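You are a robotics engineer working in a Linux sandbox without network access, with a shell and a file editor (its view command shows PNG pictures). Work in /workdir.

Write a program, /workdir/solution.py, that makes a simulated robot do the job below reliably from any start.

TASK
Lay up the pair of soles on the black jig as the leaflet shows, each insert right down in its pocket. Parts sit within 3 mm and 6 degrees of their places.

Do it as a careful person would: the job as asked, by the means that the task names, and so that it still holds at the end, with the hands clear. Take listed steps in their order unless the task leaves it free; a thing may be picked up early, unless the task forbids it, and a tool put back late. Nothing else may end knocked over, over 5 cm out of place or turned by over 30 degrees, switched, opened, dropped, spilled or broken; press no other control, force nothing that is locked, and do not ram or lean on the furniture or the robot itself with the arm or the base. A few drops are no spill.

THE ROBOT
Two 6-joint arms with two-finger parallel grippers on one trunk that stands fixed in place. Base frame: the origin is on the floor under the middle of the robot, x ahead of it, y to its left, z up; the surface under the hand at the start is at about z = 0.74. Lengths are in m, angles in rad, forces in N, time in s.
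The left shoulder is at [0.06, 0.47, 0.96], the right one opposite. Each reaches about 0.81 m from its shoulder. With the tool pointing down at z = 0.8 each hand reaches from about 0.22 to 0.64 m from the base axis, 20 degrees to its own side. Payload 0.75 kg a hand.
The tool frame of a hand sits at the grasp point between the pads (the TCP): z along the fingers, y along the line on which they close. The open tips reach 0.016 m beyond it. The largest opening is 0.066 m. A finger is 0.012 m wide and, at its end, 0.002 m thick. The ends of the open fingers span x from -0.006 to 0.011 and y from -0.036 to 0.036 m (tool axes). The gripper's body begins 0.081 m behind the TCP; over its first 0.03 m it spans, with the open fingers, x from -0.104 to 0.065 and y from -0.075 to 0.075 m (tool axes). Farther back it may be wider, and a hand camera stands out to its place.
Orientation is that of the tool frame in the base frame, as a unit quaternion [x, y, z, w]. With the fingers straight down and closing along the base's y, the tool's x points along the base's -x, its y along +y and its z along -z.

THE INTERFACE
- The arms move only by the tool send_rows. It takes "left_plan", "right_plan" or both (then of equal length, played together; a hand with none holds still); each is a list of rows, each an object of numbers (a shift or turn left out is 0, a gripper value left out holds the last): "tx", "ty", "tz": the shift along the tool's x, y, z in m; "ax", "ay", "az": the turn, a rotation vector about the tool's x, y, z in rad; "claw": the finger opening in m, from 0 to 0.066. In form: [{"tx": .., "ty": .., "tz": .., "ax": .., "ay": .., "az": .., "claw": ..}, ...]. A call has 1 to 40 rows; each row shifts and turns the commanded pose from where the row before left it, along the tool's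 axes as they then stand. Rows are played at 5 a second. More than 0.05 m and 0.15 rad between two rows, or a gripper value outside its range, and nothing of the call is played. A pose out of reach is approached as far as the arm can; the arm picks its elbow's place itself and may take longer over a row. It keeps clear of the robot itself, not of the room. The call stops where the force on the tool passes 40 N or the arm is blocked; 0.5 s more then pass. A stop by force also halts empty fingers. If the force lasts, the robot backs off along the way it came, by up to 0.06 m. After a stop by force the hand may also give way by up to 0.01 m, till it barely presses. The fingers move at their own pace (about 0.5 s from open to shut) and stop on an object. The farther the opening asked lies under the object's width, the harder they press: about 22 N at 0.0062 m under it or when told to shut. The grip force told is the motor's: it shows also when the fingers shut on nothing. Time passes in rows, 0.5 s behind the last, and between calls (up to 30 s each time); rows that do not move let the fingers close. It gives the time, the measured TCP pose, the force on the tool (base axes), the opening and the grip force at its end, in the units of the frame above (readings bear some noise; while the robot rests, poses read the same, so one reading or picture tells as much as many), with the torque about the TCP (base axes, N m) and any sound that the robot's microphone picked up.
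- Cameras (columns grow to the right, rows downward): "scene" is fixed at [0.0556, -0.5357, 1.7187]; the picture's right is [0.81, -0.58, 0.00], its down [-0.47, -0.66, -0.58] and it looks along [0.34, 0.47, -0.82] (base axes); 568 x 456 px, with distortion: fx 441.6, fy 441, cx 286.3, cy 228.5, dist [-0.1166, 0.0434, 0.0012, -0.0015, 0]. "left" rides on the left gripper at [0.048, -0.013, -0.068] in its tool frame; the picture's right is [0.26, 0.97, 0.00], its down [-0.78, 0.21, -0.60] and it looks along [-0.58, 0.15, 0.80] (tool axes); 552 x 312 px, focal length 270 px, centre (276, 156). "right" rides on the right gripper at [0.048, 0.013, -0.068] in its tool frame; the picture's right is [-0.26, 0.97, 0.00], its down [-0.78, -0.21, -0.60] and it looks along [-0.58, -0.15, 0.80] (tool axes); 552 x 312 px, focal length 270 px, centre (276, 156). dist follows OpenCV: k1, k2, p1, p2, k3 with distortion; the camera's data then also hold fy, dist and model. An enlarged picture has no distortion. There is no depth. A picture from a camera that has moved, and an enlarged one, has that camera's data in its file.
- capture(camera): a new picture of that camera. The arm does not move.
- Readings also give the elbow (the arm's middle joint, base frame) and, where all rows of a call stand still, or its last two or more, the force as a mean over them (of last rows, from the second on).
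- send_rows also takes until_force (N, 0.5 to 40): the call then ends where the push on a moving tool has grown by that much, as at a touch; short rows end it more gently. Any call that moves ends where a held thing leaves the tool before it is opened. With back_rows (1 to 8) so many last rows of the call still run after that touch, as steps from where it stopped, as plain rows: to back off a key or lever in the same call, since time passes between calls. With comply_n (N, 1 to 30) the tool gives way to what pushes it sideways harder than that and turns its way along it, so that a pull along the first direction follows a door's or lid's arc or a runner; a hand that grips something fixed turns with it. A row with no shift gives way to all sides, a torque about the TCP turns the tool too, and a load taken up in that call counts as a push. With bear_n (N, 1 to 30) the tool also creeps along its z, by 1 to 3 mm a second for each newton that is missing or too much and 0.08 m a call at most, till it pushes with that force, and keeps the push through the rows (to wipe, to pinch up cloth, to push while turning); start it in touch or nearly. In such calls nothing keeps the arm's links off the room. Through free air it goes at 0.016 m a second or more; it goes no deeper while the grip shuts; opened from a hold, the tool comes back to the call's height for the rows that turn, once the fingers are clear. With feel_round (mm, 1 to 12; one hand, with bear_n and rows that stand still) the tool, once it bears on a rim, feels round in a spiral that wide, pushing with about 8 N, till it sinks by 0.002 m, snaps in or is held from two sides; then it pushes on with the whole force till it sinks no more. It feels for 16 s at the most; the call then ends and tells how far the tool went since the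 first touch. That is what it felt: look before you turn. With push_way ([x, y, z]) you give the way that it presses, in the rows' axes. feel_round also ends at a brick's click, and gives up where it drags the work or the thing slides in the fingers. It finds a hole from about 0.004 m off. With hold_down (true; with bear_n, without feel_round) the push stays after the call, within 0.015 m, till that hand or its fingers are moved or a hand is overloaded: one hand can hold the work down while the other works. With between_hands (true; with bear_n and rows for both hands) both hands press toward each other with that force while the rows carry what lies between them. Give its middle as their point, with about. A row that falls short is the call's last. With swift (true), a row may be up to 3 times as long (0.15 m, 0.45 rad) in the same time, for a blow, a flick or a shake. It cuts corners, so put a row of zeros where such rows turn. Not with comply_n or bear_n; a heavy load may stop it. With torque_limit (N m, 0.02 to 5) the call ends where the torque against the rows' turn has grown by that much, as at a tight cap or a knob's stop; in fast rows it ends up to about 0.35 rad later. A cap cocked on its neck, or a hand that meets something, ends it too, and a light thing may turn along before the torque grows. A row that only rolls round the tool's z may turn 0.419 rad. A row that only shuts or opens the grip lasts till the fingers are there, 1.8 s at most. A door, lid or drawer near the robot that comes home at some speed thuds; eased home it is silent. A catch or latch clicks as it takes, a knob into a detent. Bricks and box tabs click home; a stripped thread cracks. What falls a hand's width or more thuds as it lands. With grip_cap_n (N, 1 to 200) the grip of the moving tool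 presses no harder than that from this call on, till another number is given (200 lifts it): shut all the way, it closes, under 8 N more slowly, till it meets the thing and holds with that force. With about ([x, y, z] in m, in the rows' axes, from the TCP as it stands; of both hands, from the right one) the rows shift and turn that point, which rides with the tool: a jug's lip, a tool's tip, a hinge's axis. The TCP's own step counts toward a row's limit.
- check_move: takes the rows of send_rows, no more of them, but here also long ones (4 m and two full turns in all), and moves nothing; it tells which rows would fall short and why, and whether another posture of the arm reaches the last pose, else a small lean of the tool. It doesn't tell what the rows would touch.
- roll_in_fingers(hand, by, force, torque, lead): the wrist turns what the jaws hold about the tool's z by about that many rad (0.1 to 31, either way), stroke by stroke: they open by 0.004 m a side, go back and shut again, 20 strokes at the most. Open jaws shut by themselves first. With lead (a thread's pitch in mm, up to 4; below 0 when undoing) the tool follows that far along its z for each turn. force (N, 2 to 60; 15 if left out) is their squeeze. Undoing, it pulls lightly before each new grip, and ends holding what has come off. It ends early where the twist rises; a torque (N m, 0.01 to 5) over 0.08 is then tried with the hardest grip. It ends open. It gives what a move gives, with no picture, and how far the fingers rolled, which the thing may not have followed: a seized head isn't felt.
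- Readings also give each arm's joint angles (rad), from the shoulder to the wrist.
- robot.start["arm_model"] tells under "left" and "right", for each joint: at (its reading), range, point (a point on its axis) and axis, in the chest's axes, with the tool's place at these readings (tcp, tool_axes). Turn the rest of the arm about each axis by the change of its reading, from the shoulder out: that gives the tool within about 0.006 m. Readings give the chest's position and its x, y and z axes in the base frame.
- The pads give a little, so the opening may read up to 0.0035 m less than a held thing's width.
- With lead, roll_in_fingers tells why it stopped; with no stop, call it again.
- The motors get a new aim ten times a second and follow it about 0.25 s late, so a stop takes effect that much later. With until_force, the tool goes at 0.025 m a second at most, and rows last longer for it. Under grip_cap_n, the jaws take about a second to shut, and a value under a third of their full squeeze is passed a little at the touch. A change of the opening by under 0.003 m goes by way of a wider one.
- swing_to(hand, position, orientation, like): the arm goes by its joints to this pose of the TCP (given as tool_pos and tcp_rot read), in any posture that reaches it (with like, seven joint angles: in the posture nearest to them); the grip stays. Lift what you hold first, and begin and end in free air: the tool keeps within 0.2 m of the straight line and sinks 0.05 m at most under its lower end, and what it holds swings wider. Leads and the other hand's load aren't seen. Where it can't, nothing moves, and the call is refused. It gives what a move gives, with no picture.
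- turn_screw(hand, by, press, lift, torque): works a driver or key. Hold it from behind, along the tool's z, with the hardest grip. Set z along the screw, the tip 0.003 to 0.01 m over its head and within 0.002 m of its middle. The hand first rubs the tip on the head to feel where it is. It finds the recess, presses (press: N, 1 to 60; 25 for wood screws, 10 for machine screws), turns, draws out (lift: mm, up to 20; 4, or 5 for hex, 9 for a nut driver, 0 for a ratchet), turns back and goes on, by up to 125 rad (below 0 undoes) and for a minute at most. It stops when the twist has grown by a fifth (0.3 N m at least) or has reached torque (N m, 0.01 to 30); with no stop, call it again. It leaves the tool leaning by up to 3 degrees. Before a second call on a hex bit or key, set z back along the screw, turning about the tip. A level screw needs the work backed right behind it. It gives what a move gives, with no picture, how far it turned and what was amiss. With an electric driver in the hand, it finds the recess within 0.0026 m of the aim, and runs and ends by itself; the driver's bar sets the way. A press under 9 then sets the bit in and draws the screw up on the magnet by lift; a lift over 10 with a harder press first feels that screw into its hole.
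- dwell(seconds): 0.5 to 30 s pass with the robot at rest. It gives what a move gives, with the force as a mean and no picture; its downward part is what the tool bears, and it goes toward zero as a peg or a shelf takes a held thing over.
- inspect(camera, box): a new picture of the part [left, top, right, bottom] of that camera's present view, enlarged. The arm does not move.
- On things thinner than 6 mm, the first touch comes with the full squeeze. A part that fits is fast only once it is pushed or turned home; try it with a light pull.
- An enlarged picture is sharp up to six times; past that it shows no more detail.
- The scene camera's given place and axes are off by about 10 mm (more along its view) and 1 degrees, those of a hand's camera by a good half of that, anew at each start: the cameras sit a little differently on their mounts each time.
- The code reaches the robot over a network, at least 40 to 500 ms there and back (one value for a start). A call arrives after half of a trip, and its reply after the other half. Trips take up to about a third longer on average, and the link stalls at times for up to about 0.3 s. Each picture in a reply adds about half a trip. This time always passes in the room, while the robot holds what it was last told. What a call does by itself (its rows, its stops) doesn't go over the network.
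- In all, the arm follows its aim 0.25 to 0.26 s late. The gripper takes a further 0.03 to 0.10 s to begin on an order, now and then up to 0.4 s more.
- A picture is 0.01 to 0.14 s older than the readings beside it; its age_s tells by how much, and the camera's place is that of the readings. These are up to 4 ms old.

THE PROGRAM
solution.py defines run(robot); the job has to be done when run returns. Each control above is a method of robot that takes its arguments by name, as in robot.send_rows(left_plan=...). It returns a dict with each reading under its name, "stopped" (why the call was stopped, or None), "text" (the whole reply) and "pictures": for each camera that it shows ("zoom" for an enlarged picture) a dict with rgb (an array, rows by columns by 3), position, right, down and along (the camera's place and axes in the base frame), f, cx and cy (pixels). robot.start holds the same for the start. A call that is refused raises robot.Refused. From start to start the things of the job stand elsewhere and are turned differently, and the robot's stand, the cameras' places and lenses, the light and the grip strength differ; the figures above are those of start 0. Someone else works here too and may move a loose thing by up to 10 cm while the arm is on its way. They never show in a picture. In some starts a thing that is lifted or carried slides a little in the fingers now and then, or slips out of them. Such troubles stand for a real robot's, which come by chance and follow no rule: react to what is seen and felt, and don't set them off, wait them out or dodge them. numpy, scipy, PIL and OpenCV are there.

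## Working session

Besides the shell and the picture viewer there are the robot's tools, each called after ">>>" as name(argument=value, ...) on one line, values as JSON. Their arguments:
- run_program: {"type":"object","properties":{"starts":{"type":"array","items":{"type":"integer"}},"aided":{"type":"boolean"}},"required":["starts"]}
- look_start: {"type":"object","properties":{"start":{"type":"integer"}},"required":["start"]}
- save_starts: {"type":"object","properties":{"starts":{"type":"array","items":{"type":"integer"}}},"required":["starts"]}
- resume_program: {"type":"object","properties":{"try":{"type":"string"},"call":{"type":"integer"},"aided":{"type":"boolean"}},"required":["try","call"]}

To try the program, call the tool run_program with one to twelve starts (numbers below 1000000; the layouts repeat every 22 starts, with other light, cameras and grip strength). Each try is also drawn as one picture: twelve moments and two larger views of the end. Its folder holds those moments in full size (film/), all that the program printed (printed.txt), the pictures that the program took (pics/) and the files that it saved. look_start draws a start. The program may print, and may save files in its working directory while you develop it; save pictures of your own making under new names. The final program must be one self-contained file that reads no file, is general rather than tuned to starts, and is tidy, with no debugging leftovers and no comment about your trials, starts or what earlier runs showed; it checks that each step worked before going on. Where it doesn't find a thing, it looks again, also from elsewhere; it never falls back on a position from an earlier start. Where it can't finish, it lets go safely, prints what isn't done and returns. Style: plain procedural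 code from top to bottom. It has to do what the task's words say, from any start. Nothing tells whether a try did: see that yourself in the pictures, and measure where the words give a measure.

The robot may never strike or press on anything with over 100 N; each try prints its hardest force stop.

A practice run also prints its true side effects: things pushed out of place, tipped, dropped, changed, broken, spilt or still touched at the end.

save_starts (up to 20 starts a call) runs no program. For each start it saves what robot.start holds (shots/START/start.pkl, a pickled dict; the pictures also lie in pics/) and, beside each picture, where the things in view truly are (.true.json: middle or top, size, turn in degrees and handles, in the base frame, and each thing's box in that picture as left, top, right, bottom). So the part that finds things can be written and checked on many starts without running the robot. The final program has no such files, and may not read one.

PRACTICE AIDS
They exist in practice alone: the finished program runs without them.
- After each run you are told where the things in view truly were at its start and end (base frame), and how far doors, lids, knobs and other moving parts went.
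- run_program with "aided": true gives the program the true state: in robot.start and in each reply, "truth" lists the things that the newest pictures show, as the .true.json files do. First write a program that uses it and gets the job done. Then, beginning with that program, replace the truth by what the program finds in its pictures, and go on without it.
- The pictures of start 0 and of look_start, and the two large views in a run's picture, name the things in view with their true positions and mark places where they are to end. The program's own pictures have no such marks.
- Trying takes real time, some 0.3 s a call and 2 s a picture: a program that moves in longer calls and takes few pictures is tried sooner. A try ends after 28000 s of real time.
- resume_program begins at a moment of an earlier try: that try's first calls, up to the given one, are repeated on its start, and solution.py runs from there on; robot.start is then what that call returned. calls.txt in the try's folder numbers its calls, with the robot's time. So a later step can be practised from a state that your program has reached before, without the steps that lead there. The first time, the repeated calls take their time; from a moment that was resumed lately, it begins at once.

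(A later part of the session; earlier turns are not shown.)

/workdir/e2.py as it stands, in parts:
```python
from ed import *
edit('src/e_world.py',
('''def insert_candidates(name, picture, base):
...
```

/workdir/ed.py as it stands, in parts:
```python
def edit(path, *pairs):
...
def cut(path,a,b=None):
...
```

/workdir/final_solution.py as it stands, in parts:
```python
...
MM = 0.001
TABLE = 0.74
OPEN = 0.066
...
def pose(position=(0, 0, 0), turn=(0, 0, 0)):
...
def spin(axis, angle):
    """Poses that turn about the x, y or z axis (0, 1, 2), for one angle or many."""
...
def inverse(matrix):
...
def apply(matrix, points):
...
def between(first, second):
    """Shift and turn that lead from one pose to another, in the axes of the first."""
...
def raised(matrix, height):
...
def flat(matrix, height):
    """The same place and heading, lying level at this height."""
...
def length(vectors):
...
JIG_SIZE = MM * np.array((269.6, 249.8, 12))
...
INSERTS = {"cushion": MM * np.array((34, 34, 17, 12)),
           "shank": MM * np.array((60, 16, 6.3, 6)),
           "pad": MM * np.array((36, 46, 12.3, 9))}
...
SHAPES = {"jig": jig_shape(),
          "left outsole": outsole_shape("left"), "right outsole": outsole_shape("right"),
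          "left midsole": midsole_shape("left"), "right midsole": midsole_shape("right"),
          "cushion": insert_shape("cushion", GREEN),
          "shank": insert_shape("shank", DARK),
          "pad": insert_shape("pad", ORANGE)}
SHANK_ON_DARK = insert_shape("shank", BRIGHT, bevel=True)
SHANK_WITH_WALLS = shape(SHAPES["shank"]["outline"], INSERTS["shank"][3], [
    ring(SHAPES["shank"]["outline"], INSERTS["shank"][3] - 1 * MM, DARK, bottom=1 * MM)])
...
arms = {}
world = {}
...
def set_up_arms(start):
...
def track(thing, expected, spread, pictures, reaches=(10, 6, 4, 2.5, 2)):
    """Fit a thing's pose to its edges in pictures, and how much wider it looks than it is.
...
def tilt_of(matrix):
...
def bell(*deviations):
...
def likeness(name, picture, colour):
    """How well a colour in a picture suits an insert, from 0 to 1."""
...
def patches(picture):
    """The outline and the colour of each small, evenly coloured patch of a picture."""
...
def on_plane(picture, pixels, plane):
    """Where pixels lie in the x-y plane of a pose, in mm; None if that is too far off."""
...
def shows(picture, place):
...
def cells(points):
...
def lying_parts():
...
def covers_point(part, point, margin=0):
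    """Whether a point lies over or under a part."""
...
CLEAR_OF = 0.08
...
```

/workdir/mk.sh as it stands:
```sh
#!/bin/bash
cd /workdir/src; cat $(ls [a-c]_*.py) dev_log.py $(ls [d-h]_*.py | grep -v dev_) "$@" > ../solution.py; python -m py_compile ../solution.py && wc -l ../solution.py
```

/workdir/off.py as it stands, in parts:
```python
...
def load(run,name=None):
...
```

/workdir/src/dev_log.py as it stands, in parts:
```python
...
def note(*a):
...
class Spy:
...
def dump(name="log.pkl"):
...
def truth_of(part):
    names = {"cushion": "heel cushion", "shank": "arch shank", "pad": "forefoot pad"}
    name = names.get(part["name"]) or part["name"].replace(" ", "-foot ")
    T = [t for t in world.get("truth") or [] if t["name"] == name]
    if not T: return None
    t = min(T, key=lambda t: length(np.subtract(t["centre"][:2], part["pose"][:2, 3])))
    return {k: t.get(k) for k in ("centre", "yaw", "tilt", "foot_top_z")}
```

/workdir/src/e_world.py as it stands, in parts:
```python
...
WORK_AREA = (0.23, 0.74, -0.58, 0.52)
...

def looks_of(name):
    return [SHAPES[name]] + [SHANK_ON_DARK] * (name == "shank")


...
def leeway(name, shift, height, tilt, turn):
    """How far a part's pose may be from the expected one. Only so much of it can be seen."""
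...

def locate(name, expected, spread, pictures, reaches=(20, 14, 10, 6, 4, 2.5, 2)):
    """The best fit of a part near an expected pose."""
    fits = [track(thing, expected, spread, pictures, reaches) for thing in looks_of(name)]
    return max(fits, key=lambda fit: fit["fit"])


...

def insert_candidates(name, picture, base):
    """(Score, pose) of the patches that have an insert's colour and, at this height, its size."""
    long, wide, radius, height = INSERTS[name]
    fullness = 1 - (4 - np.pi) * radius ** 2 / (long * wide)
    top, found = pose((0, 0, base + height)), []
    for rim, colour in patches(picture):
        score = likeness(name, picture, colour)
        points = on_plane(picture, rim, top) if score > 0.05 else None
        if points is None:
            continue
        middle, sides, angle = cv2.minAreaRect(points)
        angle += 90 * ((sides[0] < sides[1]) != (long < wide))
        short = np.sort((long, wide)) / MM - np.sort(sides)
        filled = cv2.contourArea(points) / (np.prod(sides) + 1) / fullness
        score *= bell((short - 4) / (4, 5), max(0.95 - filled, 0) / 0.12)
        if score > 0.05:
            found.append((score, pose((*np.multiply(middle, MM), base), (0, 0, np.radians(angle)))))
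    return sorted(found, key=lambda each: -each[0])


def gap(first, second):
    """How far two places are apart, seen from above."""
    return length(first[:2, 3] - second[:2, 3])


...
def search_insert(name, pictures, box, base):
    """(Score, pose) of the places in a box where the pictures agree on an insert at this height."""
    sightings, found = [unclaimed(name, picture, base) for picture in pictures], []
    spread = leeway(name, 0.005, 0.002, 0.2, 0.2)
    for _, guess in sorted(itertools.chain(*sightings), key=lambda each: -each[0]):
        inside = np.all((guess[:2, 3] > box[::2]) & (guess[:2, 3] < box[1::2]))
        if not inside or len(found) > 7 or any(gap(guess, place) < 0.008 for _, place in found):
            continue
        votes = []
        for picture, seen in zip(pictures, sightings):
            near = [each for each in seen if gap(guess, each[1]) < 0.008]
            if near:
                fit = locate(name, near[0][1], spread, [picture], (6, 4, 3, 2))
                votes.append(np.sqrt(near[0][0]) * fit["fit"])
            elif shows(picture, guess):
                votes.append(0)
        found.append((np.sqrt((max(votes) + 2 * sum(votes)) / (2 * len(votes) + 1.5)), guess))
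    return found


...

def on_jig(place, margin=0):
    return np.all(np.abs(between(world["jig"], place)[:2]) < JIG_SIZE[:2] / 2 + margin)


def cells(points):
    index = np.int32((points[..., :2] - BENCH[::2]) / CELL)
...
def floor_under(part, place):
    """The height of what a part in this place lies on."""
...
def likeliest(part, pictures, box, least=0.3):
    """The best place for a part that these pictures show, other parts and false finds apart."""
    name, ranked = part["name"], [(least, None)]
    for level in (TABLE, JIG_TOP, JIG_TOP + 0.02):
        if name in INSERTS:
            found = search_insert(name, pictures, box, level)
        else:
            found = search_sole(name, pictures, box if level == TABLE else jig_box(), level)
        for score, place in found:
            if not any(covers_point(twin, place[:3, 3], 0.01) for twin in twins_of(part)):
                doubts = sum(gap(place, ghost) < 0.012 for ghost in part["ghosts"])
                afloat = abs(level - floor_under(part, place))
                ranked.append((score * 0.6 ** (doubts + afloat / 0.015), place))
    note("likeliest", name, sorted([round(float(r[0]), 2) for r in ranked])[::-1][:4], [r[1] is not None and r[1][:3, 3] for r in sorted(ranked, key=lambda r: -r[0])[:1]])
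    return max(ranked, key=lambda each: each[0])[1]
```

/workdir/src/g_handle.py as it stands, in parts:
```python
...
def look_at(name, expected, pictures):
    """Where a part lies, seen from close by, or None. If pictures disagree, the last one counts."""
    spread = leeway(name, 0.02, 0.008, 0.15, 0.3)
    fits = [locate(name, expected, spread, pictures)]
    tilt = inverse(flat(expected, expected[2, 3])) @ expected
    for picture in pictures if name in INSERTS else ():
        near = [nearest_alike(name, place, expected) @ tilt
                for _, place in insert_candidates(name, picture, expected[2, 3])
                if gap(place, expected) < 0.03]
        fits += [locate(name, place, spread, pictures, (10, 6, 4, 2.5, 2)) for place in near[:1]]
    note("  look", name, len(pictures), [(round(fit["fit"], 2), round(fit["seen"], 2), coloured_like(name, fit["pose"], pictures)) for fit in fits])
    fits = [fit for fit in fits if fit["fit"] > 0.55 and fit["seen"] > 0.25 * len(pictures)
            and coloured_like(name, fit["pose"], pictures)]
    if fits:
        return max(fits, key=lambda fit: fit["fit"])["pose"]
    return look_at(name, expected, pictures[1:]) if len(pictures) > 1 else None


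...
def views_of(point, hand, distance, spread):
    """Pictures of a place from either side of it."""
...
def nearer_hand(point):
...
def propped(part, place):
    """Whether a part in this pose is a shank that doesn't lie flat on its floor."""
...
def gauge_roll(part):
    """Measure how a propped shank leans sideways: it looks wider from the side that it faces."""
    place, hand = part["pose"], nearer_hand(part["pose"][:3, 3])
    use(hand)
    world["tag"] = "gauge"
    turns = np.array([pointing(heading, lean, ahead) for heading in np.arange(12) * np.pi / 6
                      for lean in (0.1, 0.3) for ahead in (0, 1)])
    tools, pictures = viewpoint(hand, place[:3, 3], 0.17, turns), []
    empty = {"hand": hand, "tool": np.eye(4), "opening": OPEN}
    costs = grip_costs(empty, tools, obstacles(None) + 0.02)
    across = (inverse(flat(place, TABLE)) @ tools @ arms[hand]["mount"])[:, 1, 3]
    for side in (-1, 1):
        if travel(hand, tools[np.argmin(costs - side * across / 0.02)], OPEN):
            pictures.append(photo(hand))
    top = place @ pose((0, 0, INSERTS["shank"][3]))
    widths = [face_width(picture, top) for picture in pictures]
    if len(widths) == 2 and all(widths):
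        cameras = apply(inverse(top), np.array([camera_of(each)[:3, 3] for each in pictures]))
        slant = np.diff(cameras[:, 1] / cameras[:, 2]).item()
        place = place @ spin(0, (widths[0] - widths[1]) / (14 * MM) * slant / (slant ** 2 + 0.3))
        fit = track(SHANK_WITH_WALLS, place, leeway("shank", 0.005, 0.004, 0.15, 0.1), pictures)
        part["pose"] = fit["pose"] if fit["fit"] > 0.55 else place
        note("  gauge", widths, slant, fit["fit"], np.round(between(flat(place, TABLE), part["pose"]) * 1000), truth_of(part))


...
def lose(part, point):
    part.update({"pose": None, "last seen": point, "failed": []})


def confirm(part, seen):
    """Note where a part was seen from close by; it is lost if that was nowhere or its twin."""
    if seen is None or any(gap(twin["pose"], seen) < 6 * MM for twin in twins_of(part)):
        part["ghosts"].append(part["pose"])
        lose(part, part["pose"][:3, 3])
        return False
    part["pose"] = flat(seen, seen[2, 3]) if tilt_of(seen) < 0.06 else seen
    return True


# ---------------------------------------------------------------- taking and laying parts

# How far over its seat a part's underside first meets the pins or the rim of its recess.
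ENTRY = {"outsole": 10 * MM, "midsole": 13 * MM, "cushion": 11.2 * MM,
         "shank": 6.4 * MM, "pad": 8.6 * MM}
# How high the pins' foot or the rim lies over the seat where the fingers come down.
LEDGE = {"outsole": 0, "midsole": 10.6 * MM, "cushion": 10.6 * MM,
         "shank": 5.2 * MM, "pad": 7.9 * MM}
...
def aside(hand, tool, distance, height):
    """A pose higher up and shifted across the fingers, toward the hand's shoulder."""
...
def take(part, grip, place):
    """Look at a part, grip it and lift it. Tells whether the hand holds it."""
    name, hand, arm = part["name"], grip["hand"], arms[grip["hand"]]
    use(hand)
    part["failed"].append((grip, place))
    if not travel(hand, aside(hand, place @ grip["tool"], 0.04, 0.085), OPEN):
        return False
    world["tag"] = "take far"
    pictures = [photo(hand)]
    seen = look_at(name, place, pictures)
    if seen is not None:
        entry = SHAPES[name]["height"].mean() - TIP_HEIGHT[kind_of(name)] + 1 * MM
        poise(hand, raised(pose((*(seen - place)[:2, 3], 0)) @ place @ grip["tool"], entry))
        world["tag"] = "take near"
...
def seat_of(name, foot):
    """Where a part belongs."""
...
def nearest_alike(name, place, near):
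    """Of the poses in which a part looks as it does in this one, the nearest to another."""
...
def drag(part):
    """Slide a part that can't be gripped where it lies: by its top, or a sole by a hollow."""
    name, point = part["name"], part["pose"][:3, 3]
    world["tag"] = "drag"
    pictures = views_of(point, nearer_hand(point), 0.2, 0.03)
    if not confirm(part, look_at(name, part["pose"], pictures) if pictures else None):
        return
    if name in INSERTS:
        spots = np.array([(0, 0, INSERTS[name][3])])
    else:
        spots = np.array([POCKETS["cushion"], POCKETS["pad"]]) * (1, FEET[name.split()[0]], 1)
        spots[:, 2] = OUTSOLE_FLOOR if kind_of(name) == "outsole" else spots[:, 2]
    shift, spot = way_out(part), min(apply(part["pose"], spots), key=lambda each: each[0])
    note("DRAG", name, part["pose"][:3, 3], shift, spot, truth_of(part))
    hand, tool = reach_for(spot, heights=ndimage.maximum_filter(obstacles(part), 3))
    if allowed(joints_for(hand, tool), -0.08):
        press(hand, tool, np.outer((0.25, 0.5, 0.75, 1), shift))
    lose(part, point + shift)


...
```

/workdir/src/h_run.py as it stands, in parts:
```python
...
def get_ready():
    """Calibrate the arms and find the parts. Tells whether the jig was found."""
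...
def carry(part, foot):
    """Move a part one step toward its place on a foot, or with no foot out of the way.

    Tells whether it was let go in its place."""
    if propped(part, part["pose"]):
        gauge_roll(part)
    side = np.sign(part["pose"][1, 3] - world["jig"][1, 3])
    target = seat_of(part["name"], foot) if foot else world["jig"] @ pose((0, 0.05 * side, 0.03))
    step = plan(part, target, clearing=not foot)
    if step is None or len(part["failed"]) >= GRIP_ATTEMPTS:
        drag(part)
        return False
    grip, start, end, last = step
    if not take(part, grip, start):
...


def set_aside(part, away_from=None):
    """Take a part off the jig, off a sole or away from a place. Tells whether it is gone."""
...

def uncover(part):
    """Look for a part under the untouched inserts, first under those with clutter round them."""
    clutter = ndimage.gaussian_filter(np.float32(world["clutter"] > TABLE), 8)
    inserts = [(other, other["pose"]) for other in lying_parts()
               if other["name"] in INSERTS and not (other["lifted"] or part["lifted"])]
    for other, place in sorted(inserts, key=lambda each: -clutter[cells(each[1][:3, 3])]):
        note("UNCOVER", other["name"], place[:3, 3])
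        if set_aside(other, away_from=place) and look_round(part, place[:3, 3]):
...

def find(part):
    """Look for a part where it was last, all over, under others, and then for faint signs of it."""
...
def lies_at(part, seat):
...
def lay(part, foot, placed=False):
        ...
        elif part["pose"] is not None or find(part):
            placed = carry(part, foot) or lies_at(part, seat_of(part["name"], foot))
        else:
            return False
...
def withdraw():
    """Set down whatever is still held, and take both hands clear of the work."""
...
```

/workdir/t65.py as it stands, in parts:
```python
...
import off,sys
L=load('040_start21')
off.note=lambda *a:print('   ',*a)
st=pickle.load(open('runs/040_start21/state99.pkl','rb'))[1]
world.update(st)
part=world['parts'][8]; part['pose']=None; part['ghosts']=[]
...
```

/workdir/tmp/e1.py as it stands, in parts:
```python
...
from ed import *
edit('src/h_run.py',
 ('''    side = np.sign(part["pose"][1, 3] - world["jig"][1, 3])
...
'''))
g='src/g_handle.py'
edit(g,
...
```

```bash
cd /workdir && python - <<'EOF'
import json,glob
for d in sorted(glob.glob('/workdir/shots/*'),key=lambda s:int(s.split('/')[-1]))[11:]:
    S={}
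    for f in glob.glob(d+'/pics/*.true.json'):
        T=json.load(open(f)); T=T if isinstance(T,list) else T.get('things',T)
        for t in T:
            if t['name']=='arch shank' or t.get('tilt') and t['name']!='leaflet': S[tuple(t['centre'])]=(t['name'][-5:],t.get('yaw'),t.get('tilt'))
    print(d.split('/')[-1],S)
from ed import *
edit('src/e_world.py',
('''def looks_of(name):
    return [SHAPES[name]] + [SHANK_ON_DARK] * (name == "shank")
''','''def over_jig(points, margin=0):
    local = apply(inverse(world["jig"]), points)[:, :2]
    return np.all(np.abs(local) < JIG_SIZE[:2] / 2 + margin, axis=1)


def on_jig(place, margin=0):
    return over_jig(place[None, :3, 3], margin)[0]


def shank_looks(place, on_light):
    """How a shank may look: against a light ground, a dark one, or partly over the jig."""
    dark = over_jig(apply(place, on_light["top"]))[:, None]
    mixed = {key: np.where(dark, SHANK_ON_DARK[key], on_light[key])
             for key in ("top", "bottom", "along", "colour")}
    return [on_light, SHANK_ON_DARK] + [dict(on_light, **mixed)] * int(0 < dark.mean() < 1)
'''),
('''def locate(name, expected, spread, pictures, reaches=(20, 14, 10, 6, 4, 2.5, 2)):
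    """The best fit of a part near an expected pose."""
    fits = [track(thing, expected, spread, pictures, reaches) for thing in looks_of(name)]
''','''def locate(name, expected, spread, pictures, reaches=(20, 14, 10, 6, 4, 2.5, 2), look=None):
    """The best fit of a part near an expected pose."""
    look = look or SHAPES[name]
    looks = shank_looks(expected, look) if name == "shank" else [look]
    fits = [track(thing, expected, spread, pictures, reaches) for thing in looks]
'''),
('''def on_jig(place, margin=0):
    return np.all(np.abs(between(world["jig"], place)[:2]) < JIG_SIZE[:2] / 2 + margin)


''',''),
('''                afloat = abs(level - floor_under(part, place))
''','''                afloat = min(abs(level - floor_under(part, place @ pose((x, 0, 0))))
                             for x in (-0.02, 0, 0.02))
'''))
edit('src/g_handle.py',
('''        fit = track(SHANK_WITH_WALLS, place, leeway("shank", 0.005, 0.004, 0.15, 0.1), pictures)
''','''        fit = locate("shank", place, leeway("shank", 0.005, 0.004, 0.15, 0.1), pictures,
                     (10, 6, 4, 2.5, 2), SHANK_WITH_WALLS)
'''),
('''    part.update({"pose": None, "last seen": point, "failed": []})''','''    part.update({"pose": None, "last seen": point})'''),
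('''aside(hand, place @ grip["tool"], 0.04, 0.085), OPEN)''','''aside(hand, place @ raised(grip["tool"], 0.085), 0.04, 0), OPEN)'''),
('''    name, point = part["name"], part["pose"][:3, 3]
    world["tag"] = "drag"
''','''    name, point, part["failed"] = part["name"], part["pose"][:3, 3], []
    world["tag"] = "drag"
'''))
edit('src/h_run.py',
('''    if propped(part, part["pose"]):
        gauge_roll(part)
''','''    part["failed"] = [each for each in part["failed"] if gap(each[1], part["pose"]) < 0.015]
    if propped(part, part["pose"]):
        gauge_roll(part)
'''))
EOF
python t65.py | sed 's/np.float64//g'
```

```text
11 {(0.329, -0.205, 0.743): ('shank', -84.0, 0), (0.352, -0.207, 0.748): ('t pad', -44.0, 9), (0.456, -0.103, 0.755): ('shank', -100.0, 0)}
12 {(0.455, -0.197, 0.755): ('shank', -169.0, 0), (0.448, -0.032, 0.755): ('shank', -60.0, 0)}
13 {(0.435, 0.087, 0.743): ('shank', 178.0, 0), (0.358, -0.379, 0.751): ('shank', -46.0, 19)}
14 {(0.35, -0.234, 0.752): ('shank', -118.0, 0), (0.362, 0.251, 0.743): ('shank', 91.0, 0)}
15 {(0.551, -0.168, 0.755): ('shank', -93.0, 0), (0.414, -0.113, 0.755): ('shank', 45.0, 0)}
16 {(0.555, -0.136, 0.755): ('shank', 177.0, 0), (0.307, -0.081, 0.753): ('shank', 40.0, 0)}
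17 {(0.286, -0.328, 0.743): ('shank', 65.0, 0), (0.322, 0.05, 0.749): ('shank', -17.0, 13)}
18 {(0.254, -0.039, 0.743): ('shank', 17.0, 0), (0.271, 0.207, 0.743): ('shank', 137.0, 0)}
19 {(0.446, -0.038, 0.755): ('shank', 68.0, 0), (0.439, -0.111, 0.755): ('shank', 8.0, 0)}
20 {(0.349, -0.254, 0.743): ('shank', -169.0, 0), (0.441, -0.342, 0.743): ('shank', -154.0, 0)}
21 {(0.537, -0.194, 0.743): ('shank', 6.0, 180), (0.343, -0.172, 0.754): ('shank', 47.0, 28)}
initial
    likeliest shank [0.3, 0.25, 0.23, 0.19] [False]
all 32 46
    likeliest shank [0.38, 0.36, 0.3, 0.15] [array([ 0.3419, -0.1729,  0.752 ])]
      look shank 1 [((0.73), (1.0), True), ((0.81), (0.98), True)]
[  0.599    1.4391   3.8316   1.35   -31.3867 100.5637]
      look shank 2 [((0.65), (2.0), True), ((0.67), (2.0), True), ((0.66), (2.0), True)]
[   1.2632    0.237     7.8475    7.9089 -177.6357   56.8676]
round 51
    likeliest shank [0.69, 0.65, 0.3, 0.25] [array([ 0.3421, -0.1728,  0.74  ])]
      look shank 1 [((0.75), (1.0), True), ((0.81), (1.0), True)]
[  0.8734   1.6469   4.3656   1.0306 -32.6587  92.8836]
      look shank 2 [((0.64), (2.0), True), ((0.76), (2.0), True), ((0.71), (2.0), True)]
[   1.0299    0.4179   10.2896    8.0905 -238.7525   36.3947]
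round 58
    likeliest shank [0.68, 0.64, 0.3, 0.25] [array([ 0.3424, -0.1727,  0.74  ])]
all 60 74
    likeliest shank [0.3] [False]
round 77
    likeliest shank [0.3] [False]
round 82
    likeliest shank [0.3] [False]
round 87
    likeliest shank [0.61, 0.6, 0.3, 0.3] [array([ 0.342, -0.174,  0.752])]
round 92
    likeliest shank [0.3, 0.16] [False]
round 97
    likeliest shank [0.45, 0.4, 0.31, 0.3] [array([ 0.3423, -0.174 ,  0.752 ])]
all 99 113
    likeliest shank [0.39, 0.37, 0.3, 0.26] [array([ 0.3422, -0.1727,  0.752 ])]
round 118
    likeliest shank [0.67, 0.63, 0.3, 0.25] [array([ 0.3436, -0.1726,  0.74  ])]
all 120 148
    likeliest shank [0.3] [False]
all 134 148
    likeliest shank [0.38, 0.34, 0.3, 0.17] [array([ 0.3414, -0.1735,  0.752 ])]
```

```bash
cd /workdir && cat > t66.py <<'EOF'
from off import *
import off,sys
L=load('040_start21')
st=pickle.load(open('runs/040_start21/state99.pkl','rb'))[1]
world.update(st)
P=pose((0.3425,-0.174,0.752),(0,0,0.85))
name='shank'
long, wide, radius, height = INSERTS[name]
fullness = 1 - (4 - np.pi) * radius ** 2 / (long * wide)
for i,p in enumerate(L[:74]):
    if p['tag'] not in('survey','jig','find') or not shows(p,P): continue
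    top=pose((0,0,0.758)); rows=[]
    for rim,col in patches(p):
        pts=on_plane(p,rim,top)
        if pts is None: continue
        m,s,a=cv2.minAreaRect(pts)
        if length(np.array(m)*MM-P[:2,3])<0.016 and max(s)>20:
            shade = np.log((col + 1) / arms[p["hand"]]["table"])
            tint = np.array((shade.mean(), shade[2] - shade[0], shade[1] - shade.mean()))
            short = np.sort((long, wide)) / MM - np.sort(s)
            filled = cv2.contourArea(pts) / (np.prod(s) + 1) / fullness
            sc=bell((short - 4) / (4, 5), max(0.95 - filled, 0) / 0.12)
            rows.append((round(likeness(name,p,col)*sc,2),round(likeness(name,p,col),2),np.round(tint,2),np.round(np.sort(s)),round(filled,2)))
    rows.sort(key=lambda r:-r[0])
    fit=locate(name,P,leeway(name, 0.005, 0.002, 0.2, 0.2),[p],(6,4,3,2))
    print(i,p['tag'],p['hand'],round(fit['fit'],2),round(fit['seen'],2),*(rows[0] if rows else ()))
EOF
python t66.py | sed 's/np.float64//g'
```

```text
6 survey left 0.77 1.0 0.01 1.0 [-0.63  0.27 -0.04] [13. 41.] 0.85
7 jig left 0.79 0.6 0.0 1.0 [-0.46  0.24 -0.03] [11. 27.] 0.76
8 jig left 0.7 0.83 0.0 1.0 [-0.58  0.27 -0.03] [11. 33.] 0.85
11 jig left 0.55 0.83 0.03 1.0 [-0.51  0.28 -0.03] [15. 44.] 0.88
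13 jig left 0.54 1.0 0.0 1.0 [-0.63  0.27 -0.04] [ 9. 35.] 0.8
14 jig left 0.67 1.0 0.0 1.0 [-0.57  0.27 -0.04] [12. 30.] 0.78
15 jig left 0.67 1.0 0.0 1.0 [-0.52  0.27 -0.03] [ 8. 33.] 0.73
16 survey right 0.79 0.29
21 survey right 0.67 1.0 0.0 1.0 [-0.46  0.28 -0.04] [ 5. 43.] 0.64
22 survey right 0.75 1.0 0.2 1.0 [-0.63  0.28 -0.03] [11. 48.] 0.87
23 jig right 0.64 0.69 0.0 1.0 [-0.51  0.28 -0.03] [ 6. 33.] 0.78
24 jig right 0.52 1.0 0.0 1.0 [-0.49  0.26 -0.03] [ 4. 35.] 0.67
30 jig right 0.6 1.0 0.02 1.0 [-0.48  0.28 -0.04] [10. 45.] 0.75
38 find left 0.62 1.0 0.01 1.0 [-0.64  0.28 -0.03] [13. 40.] 0.84
40 find right 0.88 0.69 0.02 1.0 [-0.3   0.28 -0.03] [ 9. 48.] 0.69
44 find right 0.67 1.0 0.0 1.0 [-0.52  0.28 -0.03] [ 4. 45.] 0.56
45 find right 0.75 1.0 0.34 1.0 [-0.65  0.28 -0.03] [11. 50.] 0.84
51 find right 0.73 1.0 0.14 1.0 [-0.47  0.28 -0.04] [ 9. 53.] 0.75
52 find right 0.73 1.0 0.65 1.0 [-0.44  0.28 -0.03] [11. 54.] 0.85
58 find right 0.73 1.0 0.09 1.0 [-0.38  0.28 -0.04] [ 9. 52.] 0.73
59 find right 0.75 1.0 0.66 1.0 [-0.43  0.28 -0.03] [11. 54.] 0.85
69 find right 0.65 1.0
72 find right 0.52 1.0 0.01 1.0 [-0.63  0.28 -0.03] [ 7. 44.] 0.8
73 find right 0.81 0.65 0.0 1.0 [-0.68  0.29 -0.04] [10. 40.] 0.58
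```

```bash
cd /workdir && python - <<'EOF'
from ed import *
old=cut('src/e_world.py','def insert_candidates(','def gap(')
edit('src/e_world.py',(old,'''def size_up(name, picture, rim, place):
    """How well a patch suits the top of an insert that lies in the plane of a pose, and where."""
    long, wide, radius, height = INSERTS[name]
    points = on_plane(picture, rim, place @ pose((0, 0, height)))
    if points is None:
        return 0, place
    middle, sides, angle = cv2.minAreaRect(points)
    angle += 90 * ((sides[0] < sides[1]) != (long < wide))
    short = np.sort((long, wide)) / MM - np.sort(sides)
    fullness = 1 - (4 - np.pi) * radius ** 2 / (long * wide)
    filled = cv2.contourArea(points) / (np.prod(sides) + 1) / fullness
    return (bell((short - 4) / (4, 5), max(0.95 - filled, 0) / 0.12),
            place @ pose((*np.multiply(middle, MM), 0), (0, 0, np.radians(angle))))


def insert_candidates(name, picture, base):
    """(Score, pose) of the patches that have an insert's colour and, at this height, its size.

    A shank may also slope either way."""
    found = []
    for rim, colour in patches(picture):
        score = likeness(name, picture, colour)
        if score > 0.05:
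            ways = [size_up(name, picture, rim, pose((0, 0, base)))]
            for slope in (-0.3, 0.3) if name == "shank" else ():
                size, place = size_up(name, picture, rim, ways[0][1] @ spin(1, slope))
                ways.append((0.7 * size, place))
            size, place = max(ways, key=lambda way: way[0])
            found.append((score * size, place))
    return sorted((each for each in found if each[0] > 0.05), key=lambda each: -each[0])


'''),
('''        found.append((np.sqrt((max(votes) + 2 * sum(votes)) / (2 * len(votes) + 1.5)), guess))
''','''        score = np.sqrt((max(votes) + 2 * sum(votes)) / (2 * len(votes) + 1.5))
        found.append((score, flat(guess, base)))
'''))
edit('src/g_handle.py',
('''        near = [nearest_alike(name, place, expected) @ tilt
''','''        near = [nearest_alike(name, flat(place, expected[2, 3]), expected) @ tilt
'''))
EOF
python t65.py | sed 's/np.float64//g'; cat > t67.py <<'EOF'
from off import *
import off,sys,time
for run in sys.argv[1:]:
    L=load(run)
    st=sorted(glob.glob(f'runs/{run}/state*.pkl'),key=lambda s:int(s.split('state')[1][:-4]))
    off.note=lambda *a:print('   ',*a)
    print(run)
    world.update(pickle.load(open(st[0],'rb'))[1])
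    for k in (5,8): world['parts'][k]['pose']=None
    t=time.time()
    for k in (5,8): world['parts'][k]['pose']=likeliest(world['parts'][k],L[:32],WORK_AREA)
    print('t',time.time()-t)
    tags=[p['tag'] for p in L]; i=32
    while i<len(L):
        j=i
        while j<len(L) and tags[j]==tags[i]: j+=1
        if tags[i]=='find':
            world['parts']=L[i]['parts']
            lost=[p for p in world['parts'] if p['pose'] is None and p['name']=='shank']
            if lost:
                k=i
                if (j-i)%14==2: print('round',k); likeliest(lost[0],L[k:k+2],WORK_AREA); k+=2
                while k<j: print('all',k,j); likeliest(lost[0],L[k:k+14],WORK_AREA); k+=14
        i=j
EOF
python t67.py 040_start55 040_start33 040_start17; grep -h "likeliest shank" runs/040_start{55,33,17}/notes.txt
```

```text
initial
    likeliest shank [0.52, 0.46, 0.46, 0.4] [array([ 0.3426, -0.1708,  0.752 ])]
all 32 46
    likeliest shank [0.49, 0.46, 0.3, 0.17] [array([ 0.3426, -0.1721,  0.752 ])]
      look shank 1 [((0.73), (1.0), True), ((0.81), (0.98), True)]
[  0.599    1.4391   3.8316   1.35   -31.3867 100.5637]
      look shank 2 [((0.65), (2.0), True), ((0.67), (2.0), True), ((0.66), (2.0), True)]
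[   1.2632    0.237     7.8475    7.9089 -177.6357   56.8676]
round 51
    likeliest shank [0.69, 0.65, 0.3, 0.27] [array([ 0.3421, -0.1728,  0.74  ])]
      look shank 1 [((0.75), (1.0), True), ((0.81), (1.0), True)]
[  0.8734   1.6469   4.3656   1.0306 -32.6587  92.8836]
      look shank 2 [((0.64), (2.0), True), ((0.76), (2.0), True), ((0.71), (2.0), True)]
[   1.0299    0.4179   10.2896    8.0905 -238.7525   36.3947]
round 58
    likeliest shank [0.68, 0.64, 0.3, 0.26] [array([ 0.3424, -0.1727,  0.74  ])]
all 60 74
    likeliest shank [0.36, 0.32, 0.3, 0.13] [array([ 0.3381, -0.1727,  0.74  ])]
round 77
    likeliest shank [0.3] [False]
round 82
    likeliest shank [0.3] [False]
round 87
    likeliest shank [0.61, 0.6, 0.3, 0.3] [array([ 0.342, -0.174,  0.752])]
round 92
    likeliest shank [0.3, 0.22, 0.16] [False]
round 97
    likeliest shank [0.62, 0.6, 0.31, 0.3] [array([ 0.3449, -0.1651,  0.74  ])]
all 99 113
    likeliest shank [0.49, 0.45, 0.3, 0.26] [array([ 0.3415, -0.1734,  0.752 ])]
round 118
    likeliest shank [0.67, 0.62, 0.3, 0.28] [array([ 0.3436, -0.1726,  0.74  ])]
all 120 148
    likeliest shank [0.3] [False]
all 134 148
    likeliest shank [0.47, 0.44, 0.3, 0.23] [array([ 0.3414, -0.1735,  0.752 ])]
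040_start55
    likeliest shank [0.86, 0.52, 0.4, 0.4] [array([ 0.4631, -0.1076,  0.752 ])]
    likeliest shank [0.3, 0.06, 0.05] [False]
t 4.922197341918945
all 32 46
    likeliest shank [0.3, 0.28, 0.21, 0.21] [False]
round 47
    likeliest shank [0.3] [False]
all 49 63
    likeliest shank [0.3] [False]
round 66
    likeliest shank [0.9, 0.61, 0.3, 0.22] [array([ 0.3343, -0.2079,  0.74  ])]
040_start33
    likeliest shank [0.89, 0.55, 0.37, 0.31] [array([ 0.4621, -0.1068,  0.752 ])]
    likeliest shank [0.3, 0.18, 0.11, 0.09] [False]
t 4.572333335876465
all 32 46
    likeliest shank [0.3, 0.25, 0.25, 0.16] [False]
round 47
    likeliest shank [0.44, 0.3, 0.28] [array([ 0.334 , -0.1937,  0.74  ])]
all 49 63
    likeliest shank [0.3, 0.19, 0.11, 0.08] [False]
round 66
    likeliest shank [0.85, 0.55, 0.3, 0.2] [array([ 0.3342, -0.2082,  0.74  ])]
040_start17
    likeliest shank [0.79, 0.7, 0.48, 0.45] [array([ 0.2867, -0.3235,  0.74  ])]
    likeliest shank [0.7, 0.48, 0.3, 0.18] [array([0.3167, 0.0565, 0.74  ])]
t 5.547337532043457
143.3 likeliest shank [0.86, 0.5, 0.4, 0.3] [array([ 0.4631, -0.1076,  0.752 ])]
143.3 likeliest shank [0.3] [False]
225.9 likeliest shank [0.29, 0.25, 0.17, 0.16] [array([ 0.5619, -0.1624,  0.752 ])]
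256.6 likeliest shank [0.3] [False]
312.1 likeliest shank [0.25] [False]
373.8 likeliest shank [0.9, 0.61, 0.3, 0.21] [array([ 0.3343, -0.2079,  0.74  ])]
129.9 likeliest shank [0.88, 0.54, 0.37, 0.3] [array([ 0.4621, -0.1068,  0.752 ])]
129.9 likeliest shank [0.3, 0.18, 0.11, 0.09] [False]
202.5 likeliest shank [0.26, 0.25, 0.16] [array([0.4363, 0.0096, 0.752 ])]
238.3 likeliest shank [0.3] [False]
287.5 likeliest shank [0.25, 0.18, 0.11, 0.07] [False]
344.0 likeliest shank [0.85, 0.55, 0.3, 0.18] [array([ 0.3342, -0.2082,  0.74  ])]
133.6 likeliest shank [0.79, 0.49, 0.45, 0.3] [array([ 0.2867, -0.3235,  0.74  ])]
133.6 likeliest shank [0.49, 0.3, 0.27, 0.12] [array([0.3164, 0.0549, 0.74  ])]
```

```bash
cd /workdir && python - <<'EOF'
from ed import *
edit('src/g_handle.py',
('''    name, point, part["failed"] = part["name"], part["pose"][:3, 3], []
    world["tag"] = "drag"
    pictures = views_of(point, nearer_hand(point), 0.2, 0.03)
    if not confirm(part, look_at(name, part["pose"], pictures) if pictures else None):
        return
''','''    name, part["failed"] = part["name"], []
    if not look_closely(part):
        return
'''),
('''    lose(part, point + shift)''','''    lose(part, part["pose"][:3, 3] + shift)'''),
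('''    part["pose"] = flat(seen, seen[2, 3]) if tilt_of(seen) < 0.06 else seen
    return True
''','''    part["pose"] = flat(seen, seen[2, 3]) if tilt_of(seen) < 0.06 else seen
    return True


def look_closely(part):
    """Measure anew where a part lies. Tells whether it is there."""
    point = part["pose"][:3, 3]
    world["tag"] = "closely"
    pictures = views_of(point, nearer_hand(point), 0.2, 0.04)
    return confirm(part, look_at(part["name"], part["pose"], pictures) if pictures else None)
'''))
edit('src/h_run.py',
('''def uncover(part):
    """Look for a part under the untouched inserts, first under those with clutter round them."""
    clutter = ndimage.gaussian_filter(np.float32(world["clutter"] > TABLE), 8)
    inserts = [(other, other["pose"]) for other in lying_parts()
               if other["name"] in INSERTS and not (other["lifted"] or part["lifted"])]
    for other, place in sorted(inserts, key=lambda each: -clutter[cells(each[1][:3, 3])]):
''','''def untouched_inserts(but):
    return [part for part in lying_parts()
            if part is not but and part["name"] in INSERTS and not part["lifted"]]


def unpile(part):
    """Take away any insert that lies on a part. Tells whether the part's place is still known."""
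    rim = apply(part["pose"], SHAPES[part["name"]]["top"])
    for other in untouched_inserts(but=part):
        if other["pose"] is not None and any(covers_point(other, point, -MM) for point in rim):
            if not look_closely(part):
                return False
            note("UNPILE", part["name"], other["name"], part["pose"][:3, 3], tilt_of(part["pose"]))
            if not propped(part, part["pose"]):
                set_aside(other, away_from=other["pose"])
    return True


def uncover(part):
    """Look for a part under the untouched inserts, first under those with clutter round them."""
    clutter = ndimage.gaussian_filter(np.float32(world["clutter"] > TABLE), 8)
    inserts = [(other, other["pose"]) for other in untouched_inserts(part) if not part["lifted"]]
    for other, place in sorted(inserts, key=lambda each: -clutter[cells(each[1][:3, 3])]):
        part["ghosts"] = [ghost for ghost in part["ghosts"] if gap(ghost, place) > CLEAR_OF]
'''),
('''            placed = carry(part, foot) or lies_at(part, seat_of(part["name"], foot))
''','''            placed = unpile(part) and (
                carry(part, foot) or lies_at(part, seat_of(part["name"], foot)))
'''))
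EOF
python final.py
cat > src/x18.py <<'EOF'


def run(robot):
    world.clear()
    world.update(robot=Spy(robot), laid={})
    set_up_arms(robot.start)
    try:
        get_ready()
        ok = [all(set_aside(part) for part in lying_parts()[::-1])]
        for part in [p for p in world["parts"] if p["name"] not in INSERTS]:
            unpile(part)
        for part in [p for p in world["parts"] if p["name"] == "shank"]:
            for _ in range(6):
                if part["lifted"] or not (part["pose"] is not None or find(part)):
                    break
                if unpile(part):
                    set_aside(part, away_from=part["pose"])
            ok.append(part["lifted"])
        print(ok)
    finally:
        withdraw()
        dump()
EOF
./mk.sh x18.py
```

```text
1984 lines
2091 ../solution.py
```

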